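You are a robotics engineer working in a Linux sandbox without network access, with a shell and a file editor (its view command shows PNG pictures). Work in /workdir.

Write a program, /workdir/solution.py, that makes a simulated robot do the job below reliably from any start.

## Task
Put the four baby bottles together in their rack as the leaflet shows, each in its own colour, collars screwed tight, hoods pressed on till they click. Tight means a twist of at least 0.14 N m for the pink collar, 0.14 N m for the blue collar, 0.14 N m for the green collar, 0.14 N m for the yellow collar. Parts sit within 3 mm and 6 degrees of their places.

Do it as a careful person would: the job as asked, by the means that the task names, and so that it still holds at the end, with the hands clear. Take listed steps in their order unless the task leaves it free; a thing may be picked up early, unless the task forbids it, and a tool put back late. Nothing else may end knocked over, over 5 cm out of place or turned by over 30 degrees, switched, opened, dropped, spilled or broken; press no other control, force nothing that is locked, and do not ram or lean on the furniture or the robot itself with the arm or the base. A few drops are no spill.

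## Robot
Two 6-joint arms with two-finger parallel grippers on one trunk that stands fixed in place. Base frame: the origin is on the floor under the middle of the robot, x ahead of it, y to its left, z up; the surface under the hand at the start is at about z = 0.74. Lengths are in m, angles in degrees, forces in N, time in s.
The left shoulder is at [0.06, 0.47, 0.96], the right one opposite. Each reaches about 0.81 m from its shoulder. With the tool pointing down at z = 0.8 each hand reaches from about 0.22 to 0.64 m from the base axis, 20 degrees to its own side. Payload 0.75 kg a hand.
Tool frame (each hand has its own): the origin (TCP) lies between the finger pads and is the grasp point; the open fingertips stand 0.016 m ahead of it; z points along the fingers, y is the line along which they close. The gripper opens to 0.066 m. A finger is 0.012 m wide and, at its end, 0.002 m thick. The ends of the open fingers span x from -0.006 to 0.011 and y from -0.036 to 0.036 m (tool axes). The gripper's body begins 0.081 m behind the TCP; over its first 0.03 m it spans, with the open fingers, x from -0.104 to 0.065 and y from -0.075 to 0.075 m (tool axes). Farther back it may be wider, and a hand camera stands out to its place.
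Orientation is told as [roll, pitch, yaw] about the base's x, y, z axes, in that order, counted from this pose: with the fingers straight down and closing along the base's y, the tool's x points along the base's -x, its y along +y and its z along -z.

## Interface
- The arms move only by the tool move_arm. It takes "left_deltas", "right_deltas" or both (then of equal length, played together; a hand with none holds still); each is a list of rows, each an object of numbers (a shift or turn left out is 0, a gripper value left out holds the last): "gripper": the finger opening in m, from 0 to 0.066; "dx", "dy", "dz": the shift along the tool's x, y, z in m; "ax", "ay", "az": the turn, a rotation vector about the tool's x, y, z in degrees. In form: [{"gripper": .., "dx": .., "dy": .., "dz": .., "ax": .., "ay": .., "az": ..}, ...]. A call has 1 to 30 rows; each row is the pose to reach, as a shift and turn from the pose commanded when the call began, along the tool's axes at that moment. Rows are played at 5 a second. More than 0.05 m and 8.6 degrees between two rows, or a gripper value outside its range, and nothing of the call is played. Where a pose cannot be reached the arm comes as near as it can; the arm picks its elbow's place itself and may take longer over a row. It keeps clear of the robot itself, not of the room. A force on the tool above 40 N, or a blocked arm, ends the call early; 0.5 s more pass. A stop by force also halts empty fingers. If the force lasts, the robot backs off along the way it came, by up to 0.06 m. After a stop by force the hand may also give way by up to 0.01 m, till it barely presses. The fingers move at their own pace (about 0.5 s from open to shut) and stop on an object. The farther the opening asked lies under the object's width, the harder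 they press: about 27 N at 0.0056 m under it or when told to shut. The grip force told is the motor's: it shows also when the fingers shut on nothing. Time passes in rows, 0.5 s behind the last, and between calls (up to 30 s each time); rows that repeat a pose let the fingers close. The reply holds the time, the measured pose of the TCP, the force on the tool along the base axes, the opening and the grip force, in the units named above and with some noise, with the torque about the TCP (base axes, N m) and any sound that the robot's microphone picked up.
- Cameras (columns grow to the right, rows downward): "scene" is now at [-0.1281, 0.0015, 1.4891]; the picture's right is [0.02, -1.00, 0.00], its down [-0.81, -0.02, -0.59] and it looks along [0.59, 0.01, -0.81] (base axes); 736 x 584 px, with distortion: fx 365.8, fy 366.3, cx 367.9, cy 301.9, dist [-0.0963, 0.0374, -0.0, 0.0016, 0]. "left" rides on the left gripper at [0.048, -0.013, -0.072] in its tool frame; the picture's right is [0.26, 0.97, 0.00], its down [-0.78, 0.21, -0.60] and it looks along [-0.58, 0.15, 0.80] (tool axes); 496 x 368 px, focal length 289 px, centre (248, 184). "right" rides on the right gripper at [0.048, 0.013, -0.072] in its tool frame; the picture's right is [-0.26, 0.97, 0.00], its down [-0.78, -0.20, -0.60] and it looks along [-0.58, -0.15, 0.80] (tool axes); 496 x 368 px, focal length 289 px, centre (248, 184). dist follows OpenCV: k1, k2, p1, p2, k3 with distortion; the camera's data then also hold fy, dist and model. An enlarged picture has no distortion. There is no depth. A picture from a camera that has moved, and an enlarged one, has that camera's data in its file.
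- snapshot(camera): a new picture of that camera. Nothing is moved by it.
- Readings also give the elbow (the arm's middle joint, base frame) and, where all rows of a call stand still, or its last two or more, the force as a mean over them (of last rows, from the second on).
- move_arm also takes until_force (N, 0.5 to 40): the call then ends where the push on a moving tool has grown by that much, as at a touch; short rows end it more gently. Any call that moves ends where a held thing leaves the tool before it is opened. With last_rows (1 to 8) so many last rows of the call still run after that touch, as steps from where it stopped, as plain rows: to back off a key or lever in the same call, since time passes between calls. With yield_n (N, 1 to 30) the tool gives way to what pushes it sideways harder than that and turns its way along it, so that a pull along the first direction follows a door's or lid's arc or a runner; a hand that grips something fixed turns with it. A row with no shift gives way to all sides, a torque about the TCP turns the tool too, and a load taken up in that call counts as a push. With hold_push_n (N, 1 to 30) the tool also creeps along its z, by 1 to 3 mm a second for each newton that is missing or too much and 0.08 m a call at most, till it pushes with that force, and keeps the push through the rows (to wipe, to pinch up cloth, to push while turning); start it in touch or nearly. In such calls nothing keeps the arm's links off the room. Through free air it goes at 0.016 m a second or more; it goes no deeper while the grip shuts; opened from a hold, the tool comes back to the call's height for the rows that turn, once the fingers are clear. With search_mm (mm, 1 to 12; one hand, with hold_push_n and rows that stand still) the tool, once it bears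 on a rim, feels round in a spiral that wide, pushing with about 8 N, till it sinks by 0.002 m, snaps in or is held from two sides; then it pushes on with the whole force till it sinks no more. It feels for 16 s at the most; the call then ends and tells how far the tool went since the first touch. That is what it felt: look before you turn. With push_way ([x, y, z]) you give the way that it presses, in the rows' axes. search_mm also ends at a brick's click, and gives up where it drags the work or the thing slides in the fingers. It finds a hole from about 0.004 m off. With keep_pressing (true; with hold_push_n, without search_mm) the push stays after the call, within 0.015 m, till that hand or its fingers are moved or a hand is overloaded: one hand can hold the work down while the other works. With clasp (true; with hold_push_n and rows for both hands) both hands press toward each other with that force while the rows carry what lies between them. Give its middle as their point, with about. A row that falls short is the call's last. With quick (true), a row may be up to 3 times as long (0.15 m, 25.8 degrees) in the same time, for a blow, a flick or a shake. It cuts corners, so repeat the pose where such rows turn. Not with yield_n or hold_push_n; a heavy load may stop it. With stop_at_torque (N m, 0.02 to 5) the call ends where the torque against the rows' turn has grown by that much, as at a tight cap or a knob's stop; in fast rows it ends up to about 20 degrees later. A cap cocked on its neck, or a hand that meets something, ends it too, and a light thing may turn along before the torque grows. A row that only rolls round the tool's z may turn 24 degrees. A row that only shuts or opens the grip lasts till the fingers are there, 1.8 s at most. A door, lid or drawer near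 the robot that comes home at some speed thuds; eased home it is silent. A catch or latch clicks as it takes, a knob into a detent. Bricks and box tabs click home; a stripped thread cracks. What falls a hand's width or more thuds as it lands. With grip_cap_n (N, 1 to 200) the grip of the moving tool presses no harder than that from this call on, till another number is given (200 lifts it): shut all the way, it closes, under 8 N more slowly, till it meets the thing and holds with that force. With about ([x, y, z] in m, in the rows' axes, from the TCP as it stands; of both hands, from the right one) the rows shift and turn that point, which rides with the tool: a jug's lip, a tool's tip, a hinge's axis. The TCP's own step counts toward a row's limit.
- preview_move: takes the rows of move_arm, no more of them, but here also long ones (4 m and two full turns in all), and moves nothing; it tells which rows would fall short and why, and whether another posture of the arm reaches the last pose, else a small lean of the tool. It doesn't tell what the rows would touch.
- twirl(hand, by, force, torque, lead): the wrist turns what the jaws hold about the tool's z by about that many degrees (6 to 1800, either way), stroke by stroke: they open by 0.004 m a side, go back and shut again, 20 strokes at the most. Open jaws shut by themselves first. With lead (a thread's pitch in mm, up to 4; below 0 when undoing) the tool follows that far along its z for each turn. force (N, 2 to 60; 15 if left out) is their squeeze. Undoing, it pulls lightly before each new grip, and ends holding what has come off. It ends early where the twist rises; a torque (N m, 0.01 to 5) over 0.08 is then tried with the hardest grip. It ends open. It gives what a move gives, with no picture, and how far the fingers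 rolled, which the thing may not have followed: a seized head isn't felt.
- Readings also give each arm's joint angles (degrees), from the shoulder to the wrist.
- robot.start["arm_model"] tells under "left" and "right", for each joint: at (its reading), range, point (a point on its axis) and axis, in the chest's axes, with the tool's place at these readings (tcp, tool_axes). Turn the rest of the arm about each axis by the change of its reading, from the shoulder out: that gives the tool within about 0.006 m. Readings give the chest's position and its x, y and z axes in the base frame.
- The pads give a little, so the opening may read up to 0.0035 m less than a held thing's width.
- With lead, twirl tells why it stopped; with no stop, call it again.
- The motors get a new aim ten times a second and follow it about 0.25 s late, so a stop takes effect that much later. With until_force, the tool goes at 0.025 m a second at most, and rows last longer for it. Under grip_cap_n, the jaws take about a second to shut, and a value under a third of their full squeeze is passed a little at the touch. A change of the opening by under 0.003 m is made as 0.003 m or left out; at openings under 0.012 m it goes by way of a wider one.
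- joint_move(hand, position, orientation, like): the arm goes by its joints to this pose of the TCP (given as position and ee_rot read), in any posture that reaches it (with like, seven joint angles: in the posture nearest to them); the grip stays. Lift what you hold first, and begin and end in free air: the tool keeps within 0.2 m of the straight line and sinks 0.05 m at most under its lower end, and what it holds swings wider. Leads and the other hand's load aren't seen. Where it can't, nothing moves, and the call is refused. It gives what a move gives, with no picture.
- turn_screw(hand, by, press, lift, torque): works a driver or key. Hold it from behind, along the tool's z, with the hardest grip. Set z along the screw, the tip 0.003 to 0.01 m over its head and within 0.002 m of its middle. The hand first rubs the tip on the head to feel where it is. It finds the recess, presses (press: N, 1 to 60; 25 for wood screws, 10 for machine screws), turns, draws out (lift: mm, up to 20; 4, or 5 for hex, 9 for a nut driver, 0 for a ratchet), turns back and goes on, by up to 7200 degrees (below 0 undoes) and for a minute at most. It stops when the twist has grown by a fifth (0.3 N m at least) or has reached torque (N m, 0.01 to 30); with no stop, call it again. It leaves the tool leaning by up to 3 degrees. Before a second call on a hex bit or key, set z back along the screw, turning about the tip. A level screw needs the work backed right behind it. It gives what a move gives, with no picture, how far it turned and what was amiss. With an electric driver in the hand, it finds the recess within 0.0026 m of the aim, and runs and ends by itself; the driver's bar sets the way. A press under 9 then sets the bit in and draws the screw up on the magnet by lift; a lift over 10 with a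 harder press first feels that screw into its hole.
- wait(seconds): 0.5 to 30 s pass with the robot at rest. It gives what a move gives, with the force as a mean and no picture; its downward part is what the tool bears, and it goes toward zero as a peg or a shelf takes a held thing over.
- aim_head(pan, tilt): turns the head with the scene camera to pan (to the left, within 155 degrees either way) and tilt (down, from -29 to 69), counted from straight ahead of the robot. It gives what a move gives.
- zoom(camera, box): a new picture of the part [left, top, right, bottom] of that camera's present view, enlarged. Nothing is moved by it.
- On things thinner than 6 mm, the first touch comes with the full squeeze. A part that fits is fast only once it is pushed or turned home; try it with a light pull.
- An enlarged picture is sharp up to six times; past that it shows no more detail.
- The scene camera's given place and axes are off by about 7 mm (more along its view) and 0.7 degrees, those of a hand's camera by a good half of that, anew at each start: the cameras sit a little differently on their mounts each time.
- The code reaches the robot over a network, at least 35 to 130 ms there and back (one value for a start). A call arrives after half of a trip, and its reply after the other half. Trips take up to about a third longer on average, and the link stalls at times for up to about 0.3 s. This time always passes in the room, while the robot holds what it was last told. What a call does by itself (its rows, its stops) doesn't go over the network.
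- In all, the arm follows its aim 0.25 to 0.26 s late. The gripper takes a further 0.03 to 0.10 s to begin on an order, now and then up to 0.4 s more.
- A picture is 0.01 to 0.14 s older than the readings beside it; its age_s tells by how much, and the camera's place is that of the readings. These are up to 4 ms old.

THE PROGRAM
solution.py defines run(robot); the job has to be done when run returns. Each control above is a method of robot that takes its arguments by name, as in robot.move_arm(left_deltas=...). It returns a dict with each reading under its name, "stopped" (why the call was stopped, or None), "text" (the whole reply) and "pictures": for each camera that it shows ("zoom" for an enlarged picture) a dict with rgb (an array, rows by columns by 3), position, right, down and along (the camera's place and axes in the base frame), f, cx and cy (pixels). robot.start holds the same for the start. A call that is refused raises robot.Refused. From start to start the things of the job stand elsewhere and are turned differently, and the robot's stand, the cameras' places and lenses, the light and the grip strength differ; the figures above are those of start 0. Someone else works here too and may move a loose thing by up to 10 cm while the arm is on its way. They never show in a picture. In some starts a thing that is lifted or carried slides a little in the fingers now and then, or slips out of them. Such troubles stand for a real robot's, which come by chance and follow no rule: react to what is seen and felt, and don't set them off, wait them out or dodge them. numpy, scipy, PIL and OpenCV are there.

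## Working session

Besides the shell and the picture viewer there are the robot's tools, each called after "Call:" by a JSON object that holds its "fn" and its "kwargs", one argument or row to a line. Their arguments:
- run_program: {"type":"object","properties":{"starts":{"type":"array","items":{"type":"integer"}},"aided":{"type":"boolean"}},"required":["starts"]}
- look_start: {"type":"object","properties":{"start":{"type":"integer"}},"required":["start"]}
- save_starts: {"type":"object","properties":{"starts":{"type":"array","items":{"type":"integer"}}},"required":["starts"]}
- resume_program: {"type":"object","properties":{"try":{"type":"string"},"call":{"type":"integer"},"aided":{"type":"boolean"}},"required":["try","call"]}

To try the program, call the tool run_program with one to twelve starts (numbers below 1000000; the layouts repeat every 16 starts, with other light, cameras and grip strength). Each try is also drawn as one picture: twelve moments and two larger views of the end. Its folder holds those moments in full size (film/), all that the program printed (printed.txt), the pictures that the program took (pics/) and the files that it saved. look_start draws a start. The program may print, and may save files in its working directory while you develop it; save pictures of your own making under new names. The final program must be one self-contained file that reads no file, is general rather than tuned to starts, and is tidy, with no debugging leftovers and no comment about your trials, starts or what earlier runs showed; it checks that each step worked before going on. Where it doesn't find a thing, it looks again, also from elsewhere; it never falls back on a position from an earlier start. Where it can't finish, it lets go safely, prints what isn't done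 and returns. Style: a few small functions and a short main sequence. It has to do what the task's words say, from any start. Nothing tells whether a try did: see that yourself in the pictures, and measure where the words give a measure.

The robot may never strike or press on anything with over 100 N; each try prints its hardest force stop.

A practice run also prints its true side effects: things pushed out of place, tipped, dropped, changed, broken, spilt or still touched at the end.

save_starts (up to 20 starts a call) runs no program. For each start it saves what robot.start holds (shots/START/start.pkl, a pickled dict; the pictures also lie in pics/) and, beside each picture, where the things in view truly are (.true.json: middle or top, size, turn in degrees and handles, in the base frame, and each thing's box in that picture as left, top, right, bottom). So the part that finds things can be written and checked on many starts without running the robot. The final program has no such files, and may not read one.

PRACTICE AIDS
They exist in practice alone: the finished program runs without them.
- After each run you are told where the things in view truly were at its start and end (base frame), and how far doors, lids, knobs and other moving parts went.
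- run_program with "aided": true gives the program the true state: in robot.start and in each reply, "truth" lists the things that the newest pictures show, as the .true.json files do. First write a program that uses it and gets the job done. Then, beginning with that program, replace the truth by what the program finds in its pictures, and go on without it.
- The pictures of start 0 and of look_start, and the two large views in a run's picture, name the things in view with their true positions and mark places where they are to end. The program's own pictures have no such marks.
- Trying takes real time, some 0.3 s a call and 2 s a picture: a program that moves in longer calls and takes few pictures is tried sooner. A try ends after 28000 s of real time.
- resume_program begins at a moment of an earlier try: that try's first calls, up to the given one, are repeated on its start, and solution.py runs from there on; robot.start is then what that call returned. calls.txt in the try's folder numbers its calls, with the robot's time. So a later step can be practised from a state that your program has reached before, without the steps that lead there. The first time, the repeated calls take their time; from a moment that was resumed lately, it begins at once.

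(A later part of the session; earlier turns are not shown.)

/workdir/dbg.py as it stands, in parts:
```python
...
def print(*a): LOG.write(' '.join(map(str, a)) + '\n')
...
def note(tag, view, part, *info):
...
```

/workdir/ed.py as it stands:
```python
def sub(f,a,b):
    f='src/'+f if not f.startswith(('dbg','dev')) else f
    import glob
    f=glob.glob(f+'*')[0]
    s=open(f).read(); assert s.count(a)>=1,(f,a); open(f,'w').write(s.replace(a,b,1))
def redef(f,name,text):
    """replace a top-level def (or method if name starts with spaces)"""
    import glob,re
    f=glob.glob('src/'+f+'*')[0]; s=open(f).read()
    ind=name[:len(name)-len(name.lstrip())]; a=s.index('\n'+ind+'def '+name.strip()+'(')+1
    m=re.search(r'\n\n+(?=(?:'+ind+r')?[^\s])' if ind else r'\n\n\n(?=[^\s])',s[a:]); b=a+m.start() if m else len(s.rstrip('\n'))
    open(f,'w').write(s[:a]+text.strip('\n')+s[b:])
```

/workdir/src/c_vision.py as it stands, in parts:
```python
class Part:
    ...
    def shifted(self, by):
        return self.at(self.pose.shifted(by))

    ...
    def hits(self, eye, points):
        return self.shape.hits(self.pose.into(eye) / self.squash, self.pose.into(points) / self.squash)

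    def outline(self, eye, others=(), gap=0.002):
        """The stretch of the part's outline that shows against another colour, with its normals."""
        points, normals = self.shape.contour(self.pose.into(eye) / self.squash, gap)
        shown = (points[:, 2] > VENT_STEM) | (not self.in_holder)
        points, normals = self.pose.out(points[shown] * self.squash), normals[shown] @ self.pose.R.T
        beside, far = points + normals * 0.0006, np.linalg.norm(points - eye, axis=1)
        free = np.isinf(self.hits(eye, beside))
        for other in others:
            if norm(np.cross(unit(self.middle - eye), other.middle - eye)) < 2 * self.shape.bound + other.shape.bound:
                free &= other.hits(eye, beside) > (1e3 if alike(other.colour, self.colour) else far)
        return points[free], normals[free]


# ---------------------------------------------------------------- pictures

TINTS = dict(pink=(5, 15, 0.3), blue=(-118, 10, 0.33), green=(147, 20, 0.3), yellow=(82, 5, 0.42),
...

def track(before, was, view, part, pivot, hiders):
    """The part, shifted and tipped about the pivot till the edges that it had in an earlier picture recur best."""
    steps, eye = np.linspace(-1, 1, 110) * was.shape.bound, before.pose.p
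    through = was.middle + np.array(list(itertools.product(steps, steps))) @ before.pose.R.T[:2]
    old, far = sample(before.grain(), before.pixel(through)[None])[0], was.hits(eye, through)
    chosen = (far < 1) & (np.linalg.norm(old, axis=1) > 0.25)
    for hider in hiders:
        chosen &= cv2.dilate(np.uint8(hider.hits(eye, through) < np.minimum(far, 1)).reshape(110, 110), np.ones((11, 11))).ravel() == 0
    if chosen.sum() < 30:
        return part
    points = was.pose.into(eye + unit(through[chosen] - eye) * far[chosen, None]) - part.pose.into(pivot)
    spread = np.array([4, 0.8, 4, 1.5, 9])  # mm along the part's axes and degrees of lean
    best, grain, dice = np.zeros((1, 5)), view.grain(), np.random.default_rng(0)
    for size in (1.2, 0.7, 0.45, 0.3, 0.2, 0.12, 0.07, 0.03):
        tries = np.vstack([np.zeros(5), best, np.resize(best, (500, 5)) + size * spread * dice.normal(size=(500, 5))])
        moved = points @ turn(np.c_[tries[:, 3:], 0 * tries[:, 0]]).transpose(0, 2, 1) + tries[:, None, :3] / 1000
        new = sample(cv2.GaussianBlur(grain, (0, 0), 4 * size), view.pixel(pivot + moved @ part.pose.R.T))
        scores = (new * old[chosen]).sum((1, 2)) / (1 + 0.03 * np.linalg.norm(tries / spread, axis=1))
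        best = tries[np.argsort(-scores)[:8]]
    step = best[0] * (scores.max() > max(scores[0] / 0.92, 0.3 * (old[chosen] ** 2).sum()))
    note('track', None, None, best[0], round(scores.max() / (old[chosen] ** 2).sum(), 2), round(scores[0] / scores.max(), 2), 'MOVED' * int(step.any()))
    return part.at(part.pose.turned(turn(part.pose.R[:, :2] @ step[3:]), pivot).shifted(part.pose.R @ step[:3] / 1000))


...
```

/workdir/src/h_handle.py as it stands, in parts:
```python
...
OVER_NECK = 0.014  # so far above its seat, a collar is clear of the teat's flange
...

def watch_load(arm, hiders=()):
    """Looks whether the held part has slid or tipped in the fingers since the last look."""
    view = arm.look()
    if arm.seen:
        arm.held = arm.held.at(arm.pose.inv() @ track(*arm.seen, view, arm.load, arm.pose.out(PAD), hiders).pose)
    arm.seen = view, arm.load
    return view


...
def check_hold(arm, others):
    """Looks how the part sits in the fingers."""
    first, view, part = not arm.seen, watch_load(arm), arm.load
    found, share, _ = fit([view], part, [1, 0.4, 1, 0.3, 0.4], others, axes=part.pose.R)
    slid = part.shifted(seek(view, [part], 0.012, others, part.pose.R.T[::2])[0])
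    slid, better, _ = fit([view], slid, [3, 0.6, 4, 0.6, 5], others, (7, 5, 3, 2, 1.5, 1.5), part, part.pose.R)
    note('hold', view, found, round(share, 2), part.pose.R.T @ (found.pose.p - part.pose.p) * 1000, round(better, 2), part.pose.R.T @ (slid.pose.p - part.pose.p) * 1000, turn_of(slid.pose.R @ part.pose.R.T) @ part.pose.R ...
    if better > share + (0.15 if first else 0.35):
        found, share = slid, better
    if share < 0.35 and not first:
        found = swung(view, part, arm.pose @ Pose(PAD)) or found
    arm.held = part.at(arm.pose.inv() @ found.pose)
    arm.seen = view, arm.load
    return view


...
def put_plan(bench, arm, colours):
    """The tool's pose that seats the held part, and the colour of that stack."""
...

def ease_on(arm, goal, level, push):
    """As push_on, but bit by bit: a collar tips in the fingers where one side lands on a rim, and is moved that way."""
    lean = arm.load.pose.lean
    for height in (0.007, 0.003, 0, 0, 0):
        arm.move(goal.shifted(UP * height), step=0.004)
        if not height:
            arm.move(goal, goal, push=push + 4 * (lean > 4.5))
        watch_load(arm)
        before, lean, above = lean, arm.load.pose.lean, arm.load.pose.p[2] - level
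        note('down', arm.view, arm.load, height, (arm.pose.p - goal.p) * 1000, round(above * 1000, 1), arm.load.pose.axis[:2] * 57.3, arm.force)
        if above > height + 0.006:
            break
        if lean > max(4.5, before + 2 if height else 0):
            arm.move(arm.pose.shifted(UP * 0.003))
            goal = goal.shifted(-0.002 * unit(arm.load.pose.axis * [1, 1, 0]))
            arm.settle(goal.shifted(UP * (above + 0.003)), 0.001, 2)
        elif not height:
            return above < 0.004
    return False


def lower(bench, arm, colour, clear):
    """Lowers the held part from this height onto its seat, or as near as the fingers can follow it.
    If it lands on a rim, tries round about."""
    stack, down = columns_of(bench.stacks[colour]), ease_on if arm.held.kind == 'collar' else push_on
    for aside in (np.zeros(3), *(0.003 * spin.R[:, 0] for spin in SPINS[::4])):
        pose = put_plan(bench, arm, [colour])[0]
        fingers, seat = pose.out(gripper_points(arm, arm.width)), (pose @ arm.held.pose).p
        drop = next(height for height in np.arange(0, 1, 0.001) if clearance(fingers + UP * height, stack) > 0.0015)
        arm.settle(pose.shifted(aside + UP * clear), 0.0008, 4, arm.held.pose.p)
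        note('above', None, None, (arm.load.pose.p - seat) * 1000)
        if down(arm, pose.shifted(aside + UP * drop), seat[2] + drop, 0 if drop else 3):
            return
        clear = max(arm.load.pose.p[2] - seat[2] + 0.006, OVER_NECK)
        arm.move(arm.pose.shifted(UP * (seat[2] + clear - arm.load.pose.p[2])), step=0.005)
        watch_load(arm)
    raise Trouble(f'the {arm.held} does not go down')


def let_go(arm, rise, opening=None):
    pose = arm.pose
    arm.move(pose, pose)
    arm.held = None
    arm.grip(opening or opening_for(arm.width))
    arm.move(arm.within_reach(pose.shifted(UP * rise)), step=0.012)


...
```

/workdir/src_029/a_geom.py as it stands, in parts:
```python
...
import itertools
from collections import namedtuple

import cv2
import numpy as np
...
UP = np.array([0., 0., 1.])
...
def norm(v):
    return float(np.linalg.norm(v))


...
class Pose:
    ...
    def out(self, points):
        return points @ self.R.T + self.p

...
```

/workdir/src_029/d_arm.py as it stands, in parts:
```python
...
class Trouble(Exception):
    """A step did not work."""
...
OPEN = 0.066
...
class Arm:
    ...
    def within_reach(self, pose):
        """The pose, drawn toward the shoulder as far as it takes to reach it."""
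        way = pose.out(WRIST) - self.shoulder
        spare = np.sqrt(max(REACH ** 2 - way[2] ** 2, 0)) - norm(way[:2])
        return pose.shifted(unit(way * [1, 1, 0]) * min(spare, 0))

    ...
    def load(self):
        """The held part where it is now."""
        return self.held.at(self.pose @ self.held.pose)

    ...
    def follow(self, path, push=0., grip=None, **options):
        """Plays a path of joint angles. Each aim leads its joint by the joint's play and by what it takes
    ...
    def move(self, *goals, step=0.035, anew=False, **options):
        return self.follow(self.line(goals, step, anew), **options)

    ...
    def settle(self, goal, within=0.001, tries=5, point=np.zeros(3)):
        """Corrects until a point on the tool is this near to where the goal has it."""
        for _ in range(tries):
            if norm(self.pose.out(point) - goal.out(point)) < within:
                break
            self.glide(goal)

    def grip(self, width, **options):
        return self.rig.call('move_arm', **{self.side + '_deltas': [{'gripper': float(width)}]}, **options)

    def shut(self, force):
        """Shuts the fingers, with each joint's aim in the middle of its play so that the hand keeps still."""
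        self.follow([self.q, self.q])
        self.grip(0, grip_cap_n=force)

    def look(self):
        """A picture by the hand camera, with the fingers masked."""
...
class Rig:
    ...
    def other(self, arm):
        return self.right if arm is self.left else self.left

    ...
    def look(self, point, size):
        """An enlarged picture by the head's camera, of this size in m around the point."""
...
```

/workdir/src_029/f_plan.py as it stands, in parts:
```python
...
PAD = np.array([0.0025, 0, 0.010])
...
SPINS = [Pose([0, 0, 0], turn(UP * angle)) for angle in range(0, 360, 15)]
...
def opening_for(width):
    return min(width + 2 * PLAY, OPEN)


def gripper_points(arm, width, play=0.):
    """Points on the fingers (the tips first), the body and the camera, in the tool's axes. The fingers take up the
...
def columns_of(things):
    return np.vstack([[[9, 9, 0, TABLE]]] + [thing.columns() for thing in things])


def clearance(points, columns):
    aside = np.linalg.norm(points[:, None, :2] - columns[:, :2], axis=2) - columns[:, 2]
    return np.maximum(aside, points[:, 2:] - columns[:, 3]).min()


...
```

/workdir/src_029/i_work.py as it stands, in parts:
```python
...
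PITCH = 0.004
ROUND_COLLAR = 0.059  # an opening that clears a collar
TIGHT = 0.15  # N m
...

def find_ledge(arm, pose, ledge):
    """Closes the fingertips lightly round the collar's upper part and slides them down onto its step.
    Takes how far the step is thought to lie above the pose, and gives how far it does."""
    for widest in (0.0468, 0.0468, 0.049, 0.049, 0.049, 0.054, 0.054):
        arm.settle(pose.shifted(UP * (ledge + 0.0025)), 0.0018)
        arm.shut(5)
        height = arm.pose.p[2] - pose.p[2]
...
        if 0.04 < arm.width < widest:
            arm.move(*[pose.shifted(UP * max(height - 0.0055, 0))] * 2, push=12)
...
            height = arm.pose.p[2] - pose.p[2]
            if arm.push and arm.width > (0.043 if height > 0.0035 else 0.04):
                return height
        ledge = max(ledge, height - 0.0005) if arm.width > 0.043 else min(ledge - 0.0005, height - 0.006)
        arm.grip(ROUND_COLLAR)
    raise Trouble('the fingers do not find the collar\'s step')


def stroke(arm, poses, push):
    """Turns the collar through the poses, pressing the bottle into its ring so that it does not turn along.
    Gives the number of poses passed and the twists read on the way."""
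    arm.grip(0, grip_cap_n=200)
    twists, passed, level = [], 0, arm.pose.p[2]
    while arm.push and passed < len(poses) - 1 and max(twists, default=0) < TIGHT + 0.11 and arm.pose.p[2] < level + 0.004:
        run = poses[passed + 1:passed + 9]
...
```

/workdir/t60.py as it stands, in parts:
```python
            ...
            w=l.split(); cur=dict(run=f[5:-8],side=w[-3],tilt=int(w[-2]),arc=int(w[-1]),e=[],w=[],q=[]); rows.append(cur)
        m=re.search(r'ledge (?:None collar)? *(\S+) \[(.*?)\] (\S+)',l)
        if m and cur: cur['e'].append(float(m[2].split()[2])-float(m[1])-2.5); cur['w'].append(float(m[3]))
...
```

View /workdir/v/a.png

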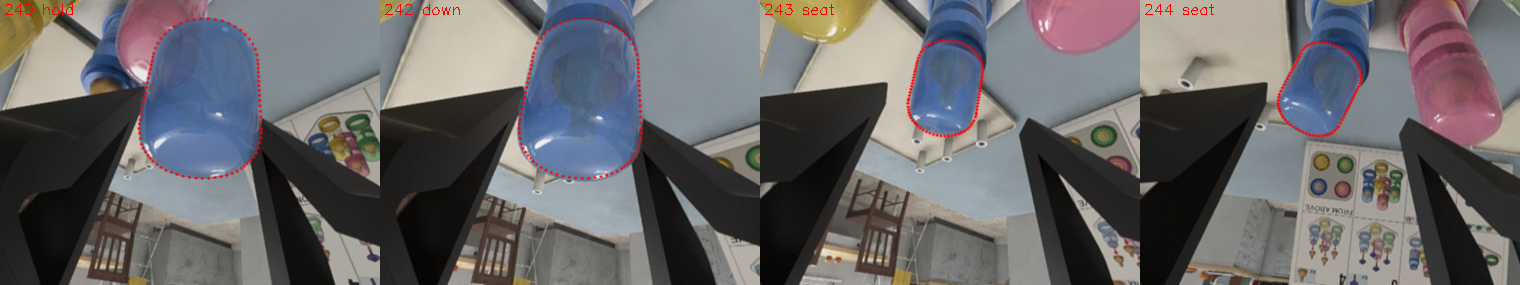

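```bash
cd /workdir && python3 - <<'E'
from ed import *
sub('c_', """    for hider in hiders:
        chosen &= cv2.dilate(np.uint8(hider.hits(eye, through) < np.minimum(far, 1)).reshape(110, 110), np.ones((11, 11))).ravel() == 0
    if chosen.sum() < 30:
        return part
""", """    for other in others:
        if norm(other.middle - was.middle) < 0.05:
            hidden = np.uint8(other.hits(eye, through) < np.minimum(far, 1)).reshape(len(steps), -1)
            chosen &= cv2.dilate(hidden, np.ones((11, 11))).ravel() == 0
    chosen = np.flatnonzero(chosen)[::chosen.sum() // 1800 + 1]
    if len(chosen) < 30:
        return part
""")
sub('c_', "pivot, hiders):", "pivot, others):")
sub('h_', "def watch_load(arm, hiders=()):", "def watch_load(arm, others):")
sub('h_', "arm.pose.out(PAD), hiders).pose)", "arm.pose.out(PAD), others).pose)")
sub('h_', "not arm.seen, watch_load(arm), arm.load", "not arm.seen, watch_load(arm, others), arm.load")
sub('d_', '''    def shut(self, force):
        """Shuts the fingers, with each joint's aim in the middle of its play so that the hand keeps still."""
        self.follow([self.q, self.q])
        self.grip(0, grip_cap_n=force)
''', '''    def relax(self):
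        """Ends any push, and puts each joint's aim in the middle of its play so that the hand keeps still."""
        self.strain = np.zeros(6)
        self.follow([self.q, self.q])

    def shut(self, force, width=0):
        self.relax()
        self.grip(width, grip_cap_n=force)
''')
redef('h_', 'let_go', '''def let_go(arm, rise, opening=None):
    arm.held = None
    arm.relax()
    arm.grip(opening or opening_for(arm.width))
    arm.move(arm.within_reach(arm.pose.shifted(UP * rise)), step=0.012)
''')
sub('h_', "def ease_on(arm, goal, level, push):", "def ease_on(arm, goal, level, push, stack):")
sub('h_', """        watch_load(arm)
        before, lean""", """        watch_load(arm, stack)
        before, lean""")
redef('h_', 'lower', '''def lower(bench, arm, colour, clear):
    """Lowers the held part from this height onto its seat, or as near as the fingers can follow it.
    If it lands on a rim, tries round about."""
    stack, columns = bench.stacks[colour], columns_of(bench.stacks[colour])
    down = partial(ease_on, stack=stack) if arm.held.kind == 'collar' else push_on
    for aside in (np.zeros(3), *(0.003 * spin.R[:, 0] for spin in SPINS[::4])):
        pose = put_plan(bench, arm, [colour])[0]
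        fingers, seat = pose.out(gripper_points(arm, arm.width)), (pose @ arm.held.pose).p
        drop = next(height for height in np.arange(0, 1, 0.001) if clearance(fingers + UP * height, columns) > 0.0015)
        arm.settle(pose.shifted(aside + UP * clear), 0.0008, 4, arm.held.pose.p)
        note('above', None, None, (arm.load.pose.p - seat) * 1000)
        if down(arm, pose.shifted(aside + UP * drop), seat[2] + drop, 0 if drop else 3):
            return
        clear = max(arm.load.pose.p[2] - seat[2] + 0.006, OVER_NECK)
        arm.move(arm.pose.shifted(UP * (seat[2] + clear - arm.load.pose.p[2])), step=0.005)
        check_hold(arm, stack)
    raise Trouble(f'the {arm.held} does not go down')
''')
sub('a_', "from collections import namedtuple\n", "from collections import namedtuple\nfrom functools import partial\n")
sub('i_', "ROUND_COLLAR = 0.059  # an opening that clears a collar", "LOOSE = 0.047  # an opening with a little room round a collar's upper part")
redef('i_', 'find_ledge', '''def find_ledge(arm, pose, ledge):
    """Closes the fingertips loosely round the collar's upper part, lets them down onto its step, and shuts them.
    Takes how far the step is thought to lie above the pose, and gives how far it does."""
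    def height():
        return arm.pose.p[2] - pose.p[2]

    for _ in range(12):
        arm.settle(pose.shifted(UP * (ledge + 0.003)), 0.0018)
        arm.shut(5, LOOSE)
        note('ledge', arm.look(), Part('collar', None, Pose(pose.p - UP * 0.03)), round(ledge * 1000, 1), (arm.pose.p - pose.p) * 1000, arm.width, arm.force)
        if arm.width > LOOSE + 0.0012:  # they are below the step
            ledge = max(ledge, height() - 0.0005)
        else:
            arm.move(*[pose.shifted(UP * ledge)] * 2, push=6)
            note('landed', None, None, (arm.pose.p - pose.p) * 1000, arm.width, arm.force)
            if arm.push and height() < ledge + 0.003:
                arm.grip(0)
                note('slid', arm.look(), Part('collar', None, Pose(pose.p - UP * 0.03)), (arm.pose.p - pose.p) * 1000, arm.width, arm.force)
                if 0.042 < arm.width < LOOSE:
                    return height()
                ledge = height() - 0.005 if arm.width < 0.042 else ledge
        arm.relax()
        arm.grip(OPEN)
    raise Trouble('the fingers do not find the collar\\'s step')
''')
E
sed -i 's/ROUND_COLLAR/OPEN/g' src/i_work.py; ./build.sh && python3 lint.py; ./build.sh "dict(resume=('029_start213',640))"
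```

```text
undefined persist {'trouble'}
unused globals set()
unused attrs set()
```

Call:
{"fn": "resume_program", "kwargs": {
  "try": "029_start213",
  "call": 640,
  "aided": true
}}

```text
start 213: the program ran to its end; ended at 1670 s after 615 calls; force stops 3, the hardest at 40 N; side effects: none; picture: runs/030_start213/film.png
truly, at the start (base frame, m): bottle rack middle [0.563, 0.028, 0.754], turned -91.0 degrees; pink feeding bottle middle [0.66, 0.222, 0.793], turned -120.0 degrees; vent tube middle [0.668, -0.352, 0.782], turned -93.0 degrees; teat middle [0.448, -0.242, 0.765], turned -50.0 degrees; blue feeding bottle middle [0.549, 0.349, 0.793], turned 170.0 degrees; vent tube middle [0.709, -0.224, 0.757], turned 132.0 degrees; teat middle [0.533, -0.179, 0.765], turned -93.0 degrees; green feeding bottle middle [0.686, 0.394, 0.793], turned 92.0 degrees; vent tube middle [0.71, -0.283, 0.756], turned -91.0 degrees; teat middle [0.524, -0.344, 0.765], turned -93.0 degrees; yellow feeding bottle middle [0.66, 0.307, 0.793], turned -45.0 degrees; vent tube middle [0.62, -0.3, 0.756], turned -91.0 degrees; teat middle [0.653, -0.432, 0.761], turned -48.0 degrees; pink collar middle [0.452, -0.34, 0.753], turned -93.0 degrees; pink hood middle [0.473, 0.406, 0.769], turned -104.0 degrees; blue collar middle [0.605, -0.183, 0.753], turned -93.0 degrees
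truly, at the end (base frame, m): bottle rack middle [0.454, 0.006, 0.754], turned -89.0 degrees; pink feeding bottle middle [0.499, 0.051, 0.798], turned 175.0 degrees; blue feeding bottle middle [0.499, -0.038, 0.798], turned 77.0 degrees; green feeding bottle middle [0.408, 0.05, 0.798], turned 26.0 degrees; yellow feeding bottle middle [0.409, -0.039, 0.798], turned 173.0 degrees; pink collar middle [0.499, 0.051, 0.845], turned 121.0 degrees; pink hood middle [0.499, 0.051, 0.874], turned -134.0 degrees; blue collar middle [0.499, -0.038, 0.845], turned 17.0 degrees; blue hood middle [0.499, -0.038, 0.874], turned -136.0 degrees; green collar middle [0.408, 0.05, 0.845], turned 103.0 degrees; green hood middle [0.408, 0.05, 0.874], turned -90.0 degrees; yellow collar middle [0.409, -0.039, 0.845], turned -4.0 degrees; yellow hood middle [0.409, -0.039, 0.874], turned -134.0 degrees
```

```bash
cd /workdir; grep "strokes\|ledge\|landed\|slid\| stroke \|  !\|Trouble\| turn .* \(19\|2[0-9]\|3[01]\) \[" runs/030_start213/log.txt | grep -v snap | sed 's/None collar//;s/^[0-9]*s //;s/| T d=\[[^]]*\]//;s/the force on the tool passed its limit/LIMIT/' | python3 -c "
import sys,re
for l in sys.stdin:
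    l=re.sub(r'(-?\d+\.\d)\d\d(?=[ \]])',r'\1',l.strip()) if 0 else l.strip()
    l=re.sub(r'\[([^]]*)\]',lambda m:'['+' '.join('%.1f'%float(x) for x in m[1].split())+']',l); l=re.sub(r'#\d+ |c\d+ ','',l)
    if l.startswith(('ledge','landed','slid')): l=re.sub(r'\[\S+ \S+ (\S+)\]\s*(tilt.*)?$',r'F\1 \2',l)
    print(l[:120],end='\n' if not l.startswith(('ledge','landed')) else ' > ')
"
```

```text
 strokes blue collar right 15 80
ledge  0.5 [0.0 -0.4 5.5] 0.0481 F-1.5 tilt 0 >  landed  [1.1 1.4 1.1] 0.0481 [2.4 0.6 13.3]
slid  [0.9 1.7 0.6] 0.0441 F15.5 tilt 0
stroke blue collar 80 5.7 0   tilt 0
ledge  0.6 [0.3 -0.3 6.1] 0.0487 F-0.1 tilt 0 > ledge  5.6 [2.4 0.1 11.5] 0.0467 F-0.7 tilt 0 >  landed  [0.7 -0.1 1.0] 0.0467 [8.8 5.5 12.7]
slid  [0.4 -0.5 1.0] 0.0452 F6.5 tilt 0
stroke blue collar 160 4.7 0   tilt 0
ledge  1 [0.3 -0.2 5.7] 0.0467 F0.8 tilt 0 >  landed  [0.3 -0.6 1.2] 0.0467 [8.1 6.9 15.1]
slid  [0.3 -0.8 1.0] 0.0449 F10.4 tilt 0
stroke blue collar 240 4.1 0   tilt 0
ledge  1 [0.3 0.9 4.7] 0.0481 F-1.7 tilt 0 >  landed  [0.3 1.1 1.1] 0.0484 [-0.1 -0.3 14.1]
slid  [0.9 1.0 0.8] 0.0438 F14.7 tilt 0
stroke blue collar 320 3 0   tilt 0
ledge  0.8 [-0.2 0.1 4.2] 0.0481 F-1.8 tilt 0 >  landed  [0.1 0.5 0.9] 0.0481 [7.1 5.2 15.2]
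slid  [0.1 0.6 0.5] 0.0455 F14.5 tilt 0
stroke blue collar 400 2 0   tilt 0
ledge  0.5 [-0.2 0.5 4.6] 0.0467 F-0.9 tilt 0 >  landed  [-0.3 0.5 1.2] 0.0467 [-2.2 -3.1 10.2]
slid  [0.0 0.3 0.9] 0.0449 F9.8 tilt 0
stroke blue collar 480 1.2 0   tilt 0
ledge  0.9 [0.9 -0.1 2.3] 0.0487 F-1.2 tilt 0 > ledge  1.8 [-0.4 -0.9 1.9] 0.0467 F0.5 tilt 0 >  landed  [-1.1 -0.4 1.4] 0.0467 [-2.9 -2.4 8.8]
slid  [-0.7 -0.6 1.0] 0.0444 F8.1 tilt 0
! move_arm [] stopped in row 8 (right hand): LIMIT at 40 N (the readings are from after the stop); the commanded pose is
 turn  0 27 [-0.4 0.6 1.1] -0.05 [0.1 0.2 0.0] [5.5 5.1 2.7] 0.0435 0
stroke blue collar 520 1 0   tilt 0
ledge  1 [-0.3 0.2 4.7] 0.0464 F-1.3 tilt 0 >  landed  [-0.2 -0.4 1.2] 0.0467 [-2.2 -1.8 7.5]
slid  [0.2 -0.9 0.8] 0.0441 F8.8 tilt 0
 turn  0 23 [-1.9 -2.3 0.6] 0.21 [-0.0 0.2 -0.2] [7.9 8.0 16.0] 0.0435 23
 turn  8 23 [-1.7 0.1 0.4] 0.19 [-0.1 -0.0 -0.2] [-8.1 -8.0 22.3] 0.0435 23
stroke blue collar 600 0.4 0.15   tilt 0
 strokes green collar left 0 240
ledge  0.5 [0.6 0.5 3.7] 0.0464 F-0.8  >  landed  [-0.1 0.5 0.8] 0.0467 [1.7 -2.6 15.8]
slid  [0.7 0.5 0.8] 0.0441 F13.6 
stroke green collar 240 3.8 0
ledge  0.8 [0.3 0.2 5.4] 0.0487 F-1.7  > ledge  4.9 [1.9 -0.5 10.3] 0.0467 F0.4  >  landed  [0.6 1.1 0.9] 0.0467 [-3.7 2.8 8.0]
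slid  [0.8 0.8 1.0] 0.0447 F7.3 
stroke green collar 480 1.1 0
ledge  1 [1.9 -0.9 5.7] 0.0487 F-0.3  > ledge  5.2 [1.0 0.2 7.2] 0.0467 F-2.0  >  landed  [-0.1 0.5 0.9] 0.0467 [2.9 -3.2 13.6]
slid  [0.5 0.5 0.8] 0.0441 F8.0 
! move_arm [] stopped in row 8 (left hand): LIMIT at 40 N (the readings are from after the stop); the commanded pose is 
 turn  0 27 [-0.7 1.3 0.9] -0.07 [-0.3 0.1 0.1] [4.3 -4.8 6.7] 0.0435 0
stroke green collar 520 0.9 0
ledge  0.8 [0.5 -0.4 4.1] 0.0481 F-0.8  >  landed  [0.3 0.4 0.7] 0.0481 [-4.9 5.8 10.8]
slid  [0.4 -0.2 0.7] 0.0441 F12.5 
 turn  0 23 [-0.9 -0.1 0.2] 0.26 [0.2 0.1 -0.3] [-3.9 7.2 21.8] 0.0435 23
stroke green collar 560 0.3 0.21
 strokes pink collar left 15 80
ledge  0.5 [0.7 0.1 4.6] 0.0467 F-1.2 tilt 0 >  landed  [-0.5 0.5 0.7] 0.0467 [0.5 -2.1 12.1]
slid  [-0.2 0.0 0.6] 0.0452 F13.3 tilt 0
stroke pink collar 80 5.5 0   tilt 0
ledge  0.6 [-0.0 -0.2 5.8] 0.0467 F-0.6 tilt 0 >  landed  [-0.2 0.7 1.0] 0.0467 [2.5 -3.2 11.6]
slid  [0.0 0.1 0.8] 0.0449 F10.9 tilt 0
stroke pink collar 160 4.7 0   tilt 0
ledge  0.8 [0.1 1.0 0.2] 0.0505 F0.0 tilt 1 > ledge  0.8 [0.2 0.2 2.9] 0.0467 F-0.7 tilt 0 >  landed  [-0.5 0.9 0.8] 0.0467 [2.9 -3.3 11.0]
slid  [-0.7 0.7 0.7] 0.0441 F9.9 tilt 0
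stroke pink collar 240 3.7 0   tilt 0
ledge  0.7 [0.1 0.5 3.2] 0.0487 F-1.8 tilt 0 > ledge  2.7 [0.3 -0.5 5.6] 0.0467 F0.0 tilt 0 >  landed  [0.3 0.7 0.9] 0.0467 [-0.6 0.2 15.6]
slid  [-0.3 0.4 0.8] 0.0452 F11.1 tilt 0
stroke pink collar 320 2.9 0   tilt 0
ledge  0.8 [-1.4 -0.3 2.9] 0.0467 F-1.2 tilt 0 >  landed  [-0.0 0.2 0.6] 0.0467 [5.0 -6.3 17.3]
slid  [0.2 -0.0 0.9] 0.0452 F15.9 tilt 0
stroke pink collar 400 1.9 0   tilt 0
ledge  0.9 [-0.5 0.5 3.0] 0.0487 F-1.9 tilt 0 > ledge  2.5 [-0.1 0.1 5.4] 0.0467 F-0.5 tilt 0 >  landed  [0.8 0.2 0.5] 0.0467 [3.2 -4.3 15.3]
slid  [0.1 -0.1 1.2] 0.0441 F9.1 tilt 0
stroke pink collar 480 1 0   tilt 0
ledge  1.2 [1.0 -1.3 7.0] 0.0481 F-0.8 tilt 0 >  landed  [1.2 0.2 0.8] 0.0481 [-0.1 -0.5 14.1]
slid  [0.7 0.1 0.9] 0.0452 F10.7 tilt 0
! move_arm [] stopped in row 8 (left hand): LIMIT at 40 N (the readings are from after the stop); the commanded pose is 
 turn  0 27 [0.2 2.3 1.4] -0 [0.1 -0.2 -0.0] [-7.7 7.9 -1.2] 0.0447 0
stroke pink collar 520 1.4 0   tilt 0
ledge  0.9 [-1.0 0.1 6.2] 0.0467 F-1.9 tilt 0 >  landed  [-1.2 0.8 0.7] 0.0467 [-6.9 6.9 8.8]
slid  [-1.7 0.4 0.7] 0.0449 F7.4 tilt 0
 turn  0 23 [-2.8 2.6 0.1] 0.16 [0.1 0.1 -0.2] [4.3 -5.9 16.2] 0.0444 23
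 turn  8 23 [0.8 3.3 -0.0] 0.24 [-0.2 -0.1 -0.2] [-8.1 7.8 22.1] 0.0444 23
stroke pink collar 600 -0 0.15   tilt 0
```

```bash
cd /workdir && ls && wc -l src/* && cat src/i_work.py
```

```text
__pycache__
base.py
build.sh
calib.pkl
camfit.pkl
camfit2.pkl
dbg.py
dev.py
e.py
e1.py
e2.py
e3.py
e4.py
ed.py
errs.pkl
exp.py
exp_common.py
kin.py
layouts.pkl
ledge.pkl
lint.py
mont.py
o1.txt
o2.txt
pics
plot.py
pp.py
runs
shots
show.py
show_truth.py
solution.py
solution_021.py
solution_024.py
solution_025.py
solution_027.py
solution_028.py
src
src_019
src_020
src_021
src_024
src_025
src_027
src_029
start0
surveys.pkl
t1.py
t10.py
t11.py
t12.py
t13.py
t14.py
t15.py
t16.py
t17.py
t18.py
t19.py
t2.py
t20.py
t21.py
t22.py
t23.py
t24.py
t25.py
t26.py
t27.py
t28.py
t29.py
t3.py
t30.py
t31.py
t32.py
t33.py
t34.py
t35.py
t36.py
t37.py
t38.py
t39.py
t4.py
t40.py
t41.py
t42.py
t43.py
t44.py
t45.py
t5.py
t50.py
t51.py
t52.py
t53.py
t54.py
t55.py
t6.py
t60.py
t61.py
t62.py
t63.py
t64.py
t7.py
t8.out
t8.py
t8b.out
t8b.py
t8c.py
t9.py
v
vis0.py
vis1.py
  140 src/a_geom.py
   14 src/b_shapes.py
  263 src/c_vision.py
  259 src/d_arm.py
  129 src/e_survey.py
  112 src/f_plan.py
  224 src/g_bench.py
  417 src/h_handle.py
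  201 src/i_work.py
   96 src/z_main.py
 1855 total


# ---------------------------------------------------------------- drawing the rack within reach

WALL = Grip(0.007, 0.006, 20)


def rack_goal(bench):
    """A place near the table's edge, as near to the robot's middle as the trays leave room for."""
    rack, ys = bench.rack.p, np.array([part.middle[1] for part in bench.loose])
    right, left = ys[ys < rack[1]].max(initial=-1) + 0.15, ys[ys > rack[1]].min(initial=1) - 0.15
    return Pose([bench.edge + 0.085, np.clip(0, right, left) if right < left else (right + left) / 2, rack[2]])


def pinch_plan(bench, goal):
    """The arm, a ring's colour, and a pinch on that ring's wall by which the rack can be drawn to the goal."""
    shift, options = goal @ bench.rack.inv(), []
    for arm, (colour, (ring,)), tilt in itertools.product(bench.rig.arms, bench.stacks.items(), range(0, 56, 5)):
        pinches = [Pose(ring.pose.p, bench.rack.R) @ spin @ tool_on(WALL.height, tilt).shifted([0, side * 0.029, 0])
                   for side in (-1, 1) for spin in SPINS[1::2]]  # at these angles the wall lies flat between the pads
        costs = pose_costs(arm, pinches, WALL.width, bench.things(ring))
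        costs += pose_costs(arm, [shift @ grasp for grasp in pinches], WALL.width, bench.loose)
        options += [(cost + 0.15 * abs(tilt - 10), arm, colour, grasp) for cost, grasp in zip(costs, pinches) if cost < np.inf]
    for _, arm, colour, grasp in sorted(options, key=lambda option: option[0])[:100]:
        if arm.sweep(grasp, shift @ grasp) < 120:
            return arm, colour, bench.rack.inv() @ grasp
    raise Trouble('the rack is out of reach')


def draw_rack(bench):
    """Slides the empty rack to where both hands reach all of its rings."""
    for leeway in (0.012, 0.014, 0.018, 0.025):
        goal = rack_goal(bench)
        note('rack', None, None, bench.rack.p, heading(bench.rack.R[:, 0]), goal.p, bench.edge)
        if norm(goal.p - bench.rack.p) + 0.001 * abs(heading(bench.rack.R[:, 0])) < leeway:
            return
        arm, colour, tool = pinch_plan(bench, goal)
        bench.go(arm, viewpoint(arm, (bench.rack @ tool).shifted(UP * 0.09), bench.stacks[colour][0]), OPEN)
        locate(bench, arm.look(), colour)
        rack, ring = bench.rack, bench.stacks[colour][0]
        arm.glide(arm.within_reach((rack @ tool).shifted(UP * 0.07)))
        if not take_hold(arm, ring, WALL, rack @ tool, UP * 0.022, bench.things(ring)):
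            raise Trouble('the fingers do not get hold of the rack')
        arm.held = None
        arm.move(*[Pose(rack.p + share * (goal.p - rack.p) * [1, 1, 0], turn(turn_of(rack.R) * (1 - share))) @ tool
                   for share in np.linspace(0.1, 1, 10)], step=0.008)
        note('drawn', None, None, arm.side, round(180 - tool.lean), (arm.pose.p - (goal @ tool).p) * 1000, arm.force, arm.held_width, arm.width)
        let_go(arm, 0.04)
        bench.survey()


# ---------------------------------------------------------------- screwing and pressing

LEDGE = 0.0135  # the step of a collar above its foot: the fingertips bear on it, and later the hood
THREAD = 0.0055  # how far a collar goes down till it seats
PITCH = 0.004
LOOSE = 0.047  # an opening with a little room round a collar's upper part
TIGHT = 0.15  # N m
FRICTION = 0.05  # N m: the most that the wrist's own friction adds to a reading


def bearing(height, tilt):
    """The tool's pose in a part's axes in which its fingertips bear on a face at this height."""
    tool = tool_on(height, tilt)
    tip = tool.out(np.array([PAD[0] + min(tilt, 10) * 0.0004, 0, 0.016]))
    return tool.shifted(-tip * [1, 1, 0])


def stroke_plan(bench, colour):
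    """The arm, the tool's pose on the collar, and the angles of the longest stroke round the bottle."""
    stack, options = bench.stacks[colour], []
    for arm, tilt in itertools.product(bench.rig.arms, range(0, 31, 5)):
        tool, middle = bearing(LEDGE, tilt), heading(stack[-1].pose.p - arm.shoulder)
        for half in range(120, 19, -10):
            angles = middle + np.arange(half, -half - 1, -5)
            poses = [Pose(stack[-1].pose.p, turn(UP * angle)) @ tool for angle in angles[::2]]
            if max(map(arm.stretch, poses)) < 0.588:
                cost = pose_costs(arm, poses, 0.04, bench.things(*stack), lift=0).max()
                if cost < 20 and all(arm.posture(pose) is not None for pose in (poses[0], poses[-1])):
                    options.append((300 / half + 0.4 * tilt + 0.3 * cost, arm, tool, angles))
                    break
    if not options:
        raise Trouble(f'the {stack[-1]} is out of reach')
    return min(options, key=lambda option: option[0])[1:]


def find_ledge(arm, pose, ledge):
    """Closes the fingertips loosely round the collar's upper part, lets them down onto its step, and shuts them.
    Takes how far the step is thought to lie above the pose, and gives how far it does."""
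    def height():
        return arm.pose.p[2] - pose.p[2]

    for _ in range(12):
        arm.settle(pose.shifted(UP * (ledge + 0.003)), 0.0018)
        arm.shut(5, LOOSE)
        note('ledge', arm.look(), Part('collar', None, Pose(pose.p - UP * 0.03)), round(ledge * 1000, 1), (arm.pose.p - pose.p) * 1000, arm.width, arm.force)
        if arm.width > LOOSE + 0.0012:  # they are below the step
            ledge = max(ledge, height() - 0.0005)
        else:
            arm.move(*[pose.shifted(UP * ledge)] * 2, push=6)
            note('landed', None, None, (arm.pose.p - pose.p) * 1000, arm.width, arm.force)
            if arm.push and height() < ledge + 0.003:
                arm.grip(0)
                note('slid', arm.look(), Part('collar', None, Pose(pose.p - UP * 0.03)), (arm.pose.p - pose.p) * 1000, arm.width, arm.force)
                if 0.042 < arm.width < LOOSE:
                    return height()
                ledge = height() - 0.005 if arm.width < 0.042 else ledge
        arm.relax()
        arm.grip(OPEN)
    raise Trouble('the fingers do not find the collar\'s step')


def stroke(arm, poses, push):
    """Turns the collar through the poses, pressing the bottle into its ring so that it does not turn along.
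    Gives the number of poses passed and the twists read on the way."""
    arm.grip(0, grip_cap_n=200)
    twists, passed, level = [], 0, arm.pose.p[2]
    while arm.push and passed < len(poses) - 1 and max(twists, default=0) < TIGHT + 0.11 and arm.pose.p[2] < level + 0.004:
        run = poses[passed + 1:passed + 9]
        stopped = arm.move(*run, push=push, stop_at_torque=0.3)['stopped'] or ''
        note('turn', None, None, passed, push, (arm.pose.p - run[-1].p) * 1000, round(arm.twist, 2), np.array(arm.rig.last[arm.side + '_torque']) @ arm.chain(arm.q)[0].R, arm.force, arm.width, arm.push)
        twists += [arm.twist] if arm.push else [0.3] if 'torque' in stopped else []
        passed += len(run) if arm.push else 0
    return passed, twists


def face(bench, arm, colour, pose):
    """Goes near the pose and looks at the stack's top part. Gives how far that lies from where it was thought to."""
    top = bench.stacks[colour][-1]
    bench.go(arm, viewpoint(arm, pose, top), OPEN)
    if locate(bench, arm.look(), colour) < 0.3:
        check_seat(bench, arm, colour, bench.stacks[colour].pop())
        raise Trouble(f'the {top} does not sit where it sat')
    return bench.stacks[colour][-1].pose.p - top.pose.p


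def screw(bench, colour):
    """Screws a collar down, stroke by stroke, till it is tight. One that sits cocked counts as loose again."""
    arm, tool, angles = stroke_plan(bench, colour)
    hover = Pose(bench.stacks[colour][-1].pose.p + UP * 0.06, turn(UP * angles.mean())) @ tool
    arm.glide(arm.within_reach(hover.shifted(face(bench, arm, colour, hover))), grip=OPEN)
    *_, teat, collar = stack = bench.stacks[colour]
    start, end = teat.pose.p[2] + SEATS['collar'] - np.array([0, THREAD])
    note('strokes', None, collar, arm.side, round(180 - tool.lean), len(angles) * 5 - 5)
    turned, passed = (start - collar.pose.p[2]) / PITCH * 360, len(angles) // 2
    ledge, push, idle, firm = 0.0005, 27, [], []
    for _ in range(int(1100 / np.ptp(angles)) + 5):
        heights = np.maximum(start - (turned + angles[0] - angles) * PITCH / 360, end)
        poses = [Pose([*collar.pose.p[:2], z], turn(UP * angle)) @ tool for z, angle in zip(heights, angles)]
        arm.move(*[pose.shifted(UP * 0.011) for pose in poses[passed:0:-4] + poses[:1]])
        ledge, running = find_ledge(arm, poses[0], np.clip(ledge, -0.001, 0.003)), heights[-1] > end
        if ledge > 0.0045:  # it has not gone down as far as it was turned
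            let_go(arm, 0.009, OPEN)
            if heights[0] + ledge > start + 0.0045:
                bench.askew.append(stack.pop().at(Pose([*collar.pose.p[:2], start + 0.002])))
                raise Trouble(f'the {collar} sits cocked')
            turned, passed, ledge = max(start - heights[0] - ledge + 0.0015, 0) / PITCH * 360, 0, 0.0015
            continue
        passed, twists = stroke(arm, poses, 12 if running else push)
        (idle if running else firm).extend(twists)
        if not running:
            push = np.clip(push + (-4 if 'force' in str(bench.rig.last['stopped']) else 2), 19, 31)
        turned, above = turned + max(5 * passed, 40), (arm.pose @ tool.inv()).p[2] - end
        stack[-1] = collar.at(Pose([*collar.pose.p[:2], heights[passed]]))
        let_go(arm, 0.009, OPEN)
        twist = max(np.mean(firm[-3:]), firm[-1] - 0.05) - np.clip(np.median(idle or FRICTION), 0.02, FRICTION) if firm else 0
        note('stroke', arm.look(), stack[-1], round(turned), round(above * 1000, 1), round(twist, 2))
        if twist > TIGHT and turned > 530 and abs(above) < 0.0035:
            bench.done.add(str(collar))
            return
    raise Trouble(f'the {collar} does not get tight')


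def press(bench, colour):
    """Presses a hood down with the fingertips till it clicks. One that stays high counts as loose again."""
    rig, stack, options = bench.rig, bench.stacks[colour], []
    hood = stack[-1]
    for arm, tilt in itertools.product(rig.arms, range(0, 41, 5)):
        poses = all_round(hood.pose, bearing(hood.shape.height, tilt))
        cost, pose = cheapest(arm, poses, pose_costs(arm, poses, 0.01, bench.things(*stack)))
        options.append((cost + 0.4 * tilt - 2 * (not arm.parked), arm, pose))
    _, arm, pose = min(options, key=lambda option: option[0])
    if pose is None:
        raise Trouble(f'the {hood} is out of reach')
    pose = pose.shifted(face(bench, arm, colour, pose.shifted(UP * 0.03)))
    arm.glide(pose.shifted(UP * 0.01))
    arm.grip(0.016, grip_cap_n=200)
    arm.settle(pose.shifted(UP * 0.01), 0.0015, 3)
    arm.move(pose, step=0.005)
    for push in (6, 12, 18, 24, 29, 33):
        arm.move(pose, pose, push=push)
        note('press', None, None, arm.side, round(180 - pose.lean), push, (arm.pose.p - pose.p) * 1000, arm.force, rig.clicked, arm.push)
        if rig.clicked or not arm.push:
            break
    above = arm.pose.p[2] - pose.p[2]
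    arm.move(pose, pose.shifted(UP * 0.03), step=0.01)
    if not rig.clicked:
        bench.askew += [bench.stacks[colour].pop().shifted(UP * above)] if above > 0.0035 else []
        raise Trouble(f'the {hood} does not click')
    rig.clicked = False
    bench.done.add(str(hood))
```

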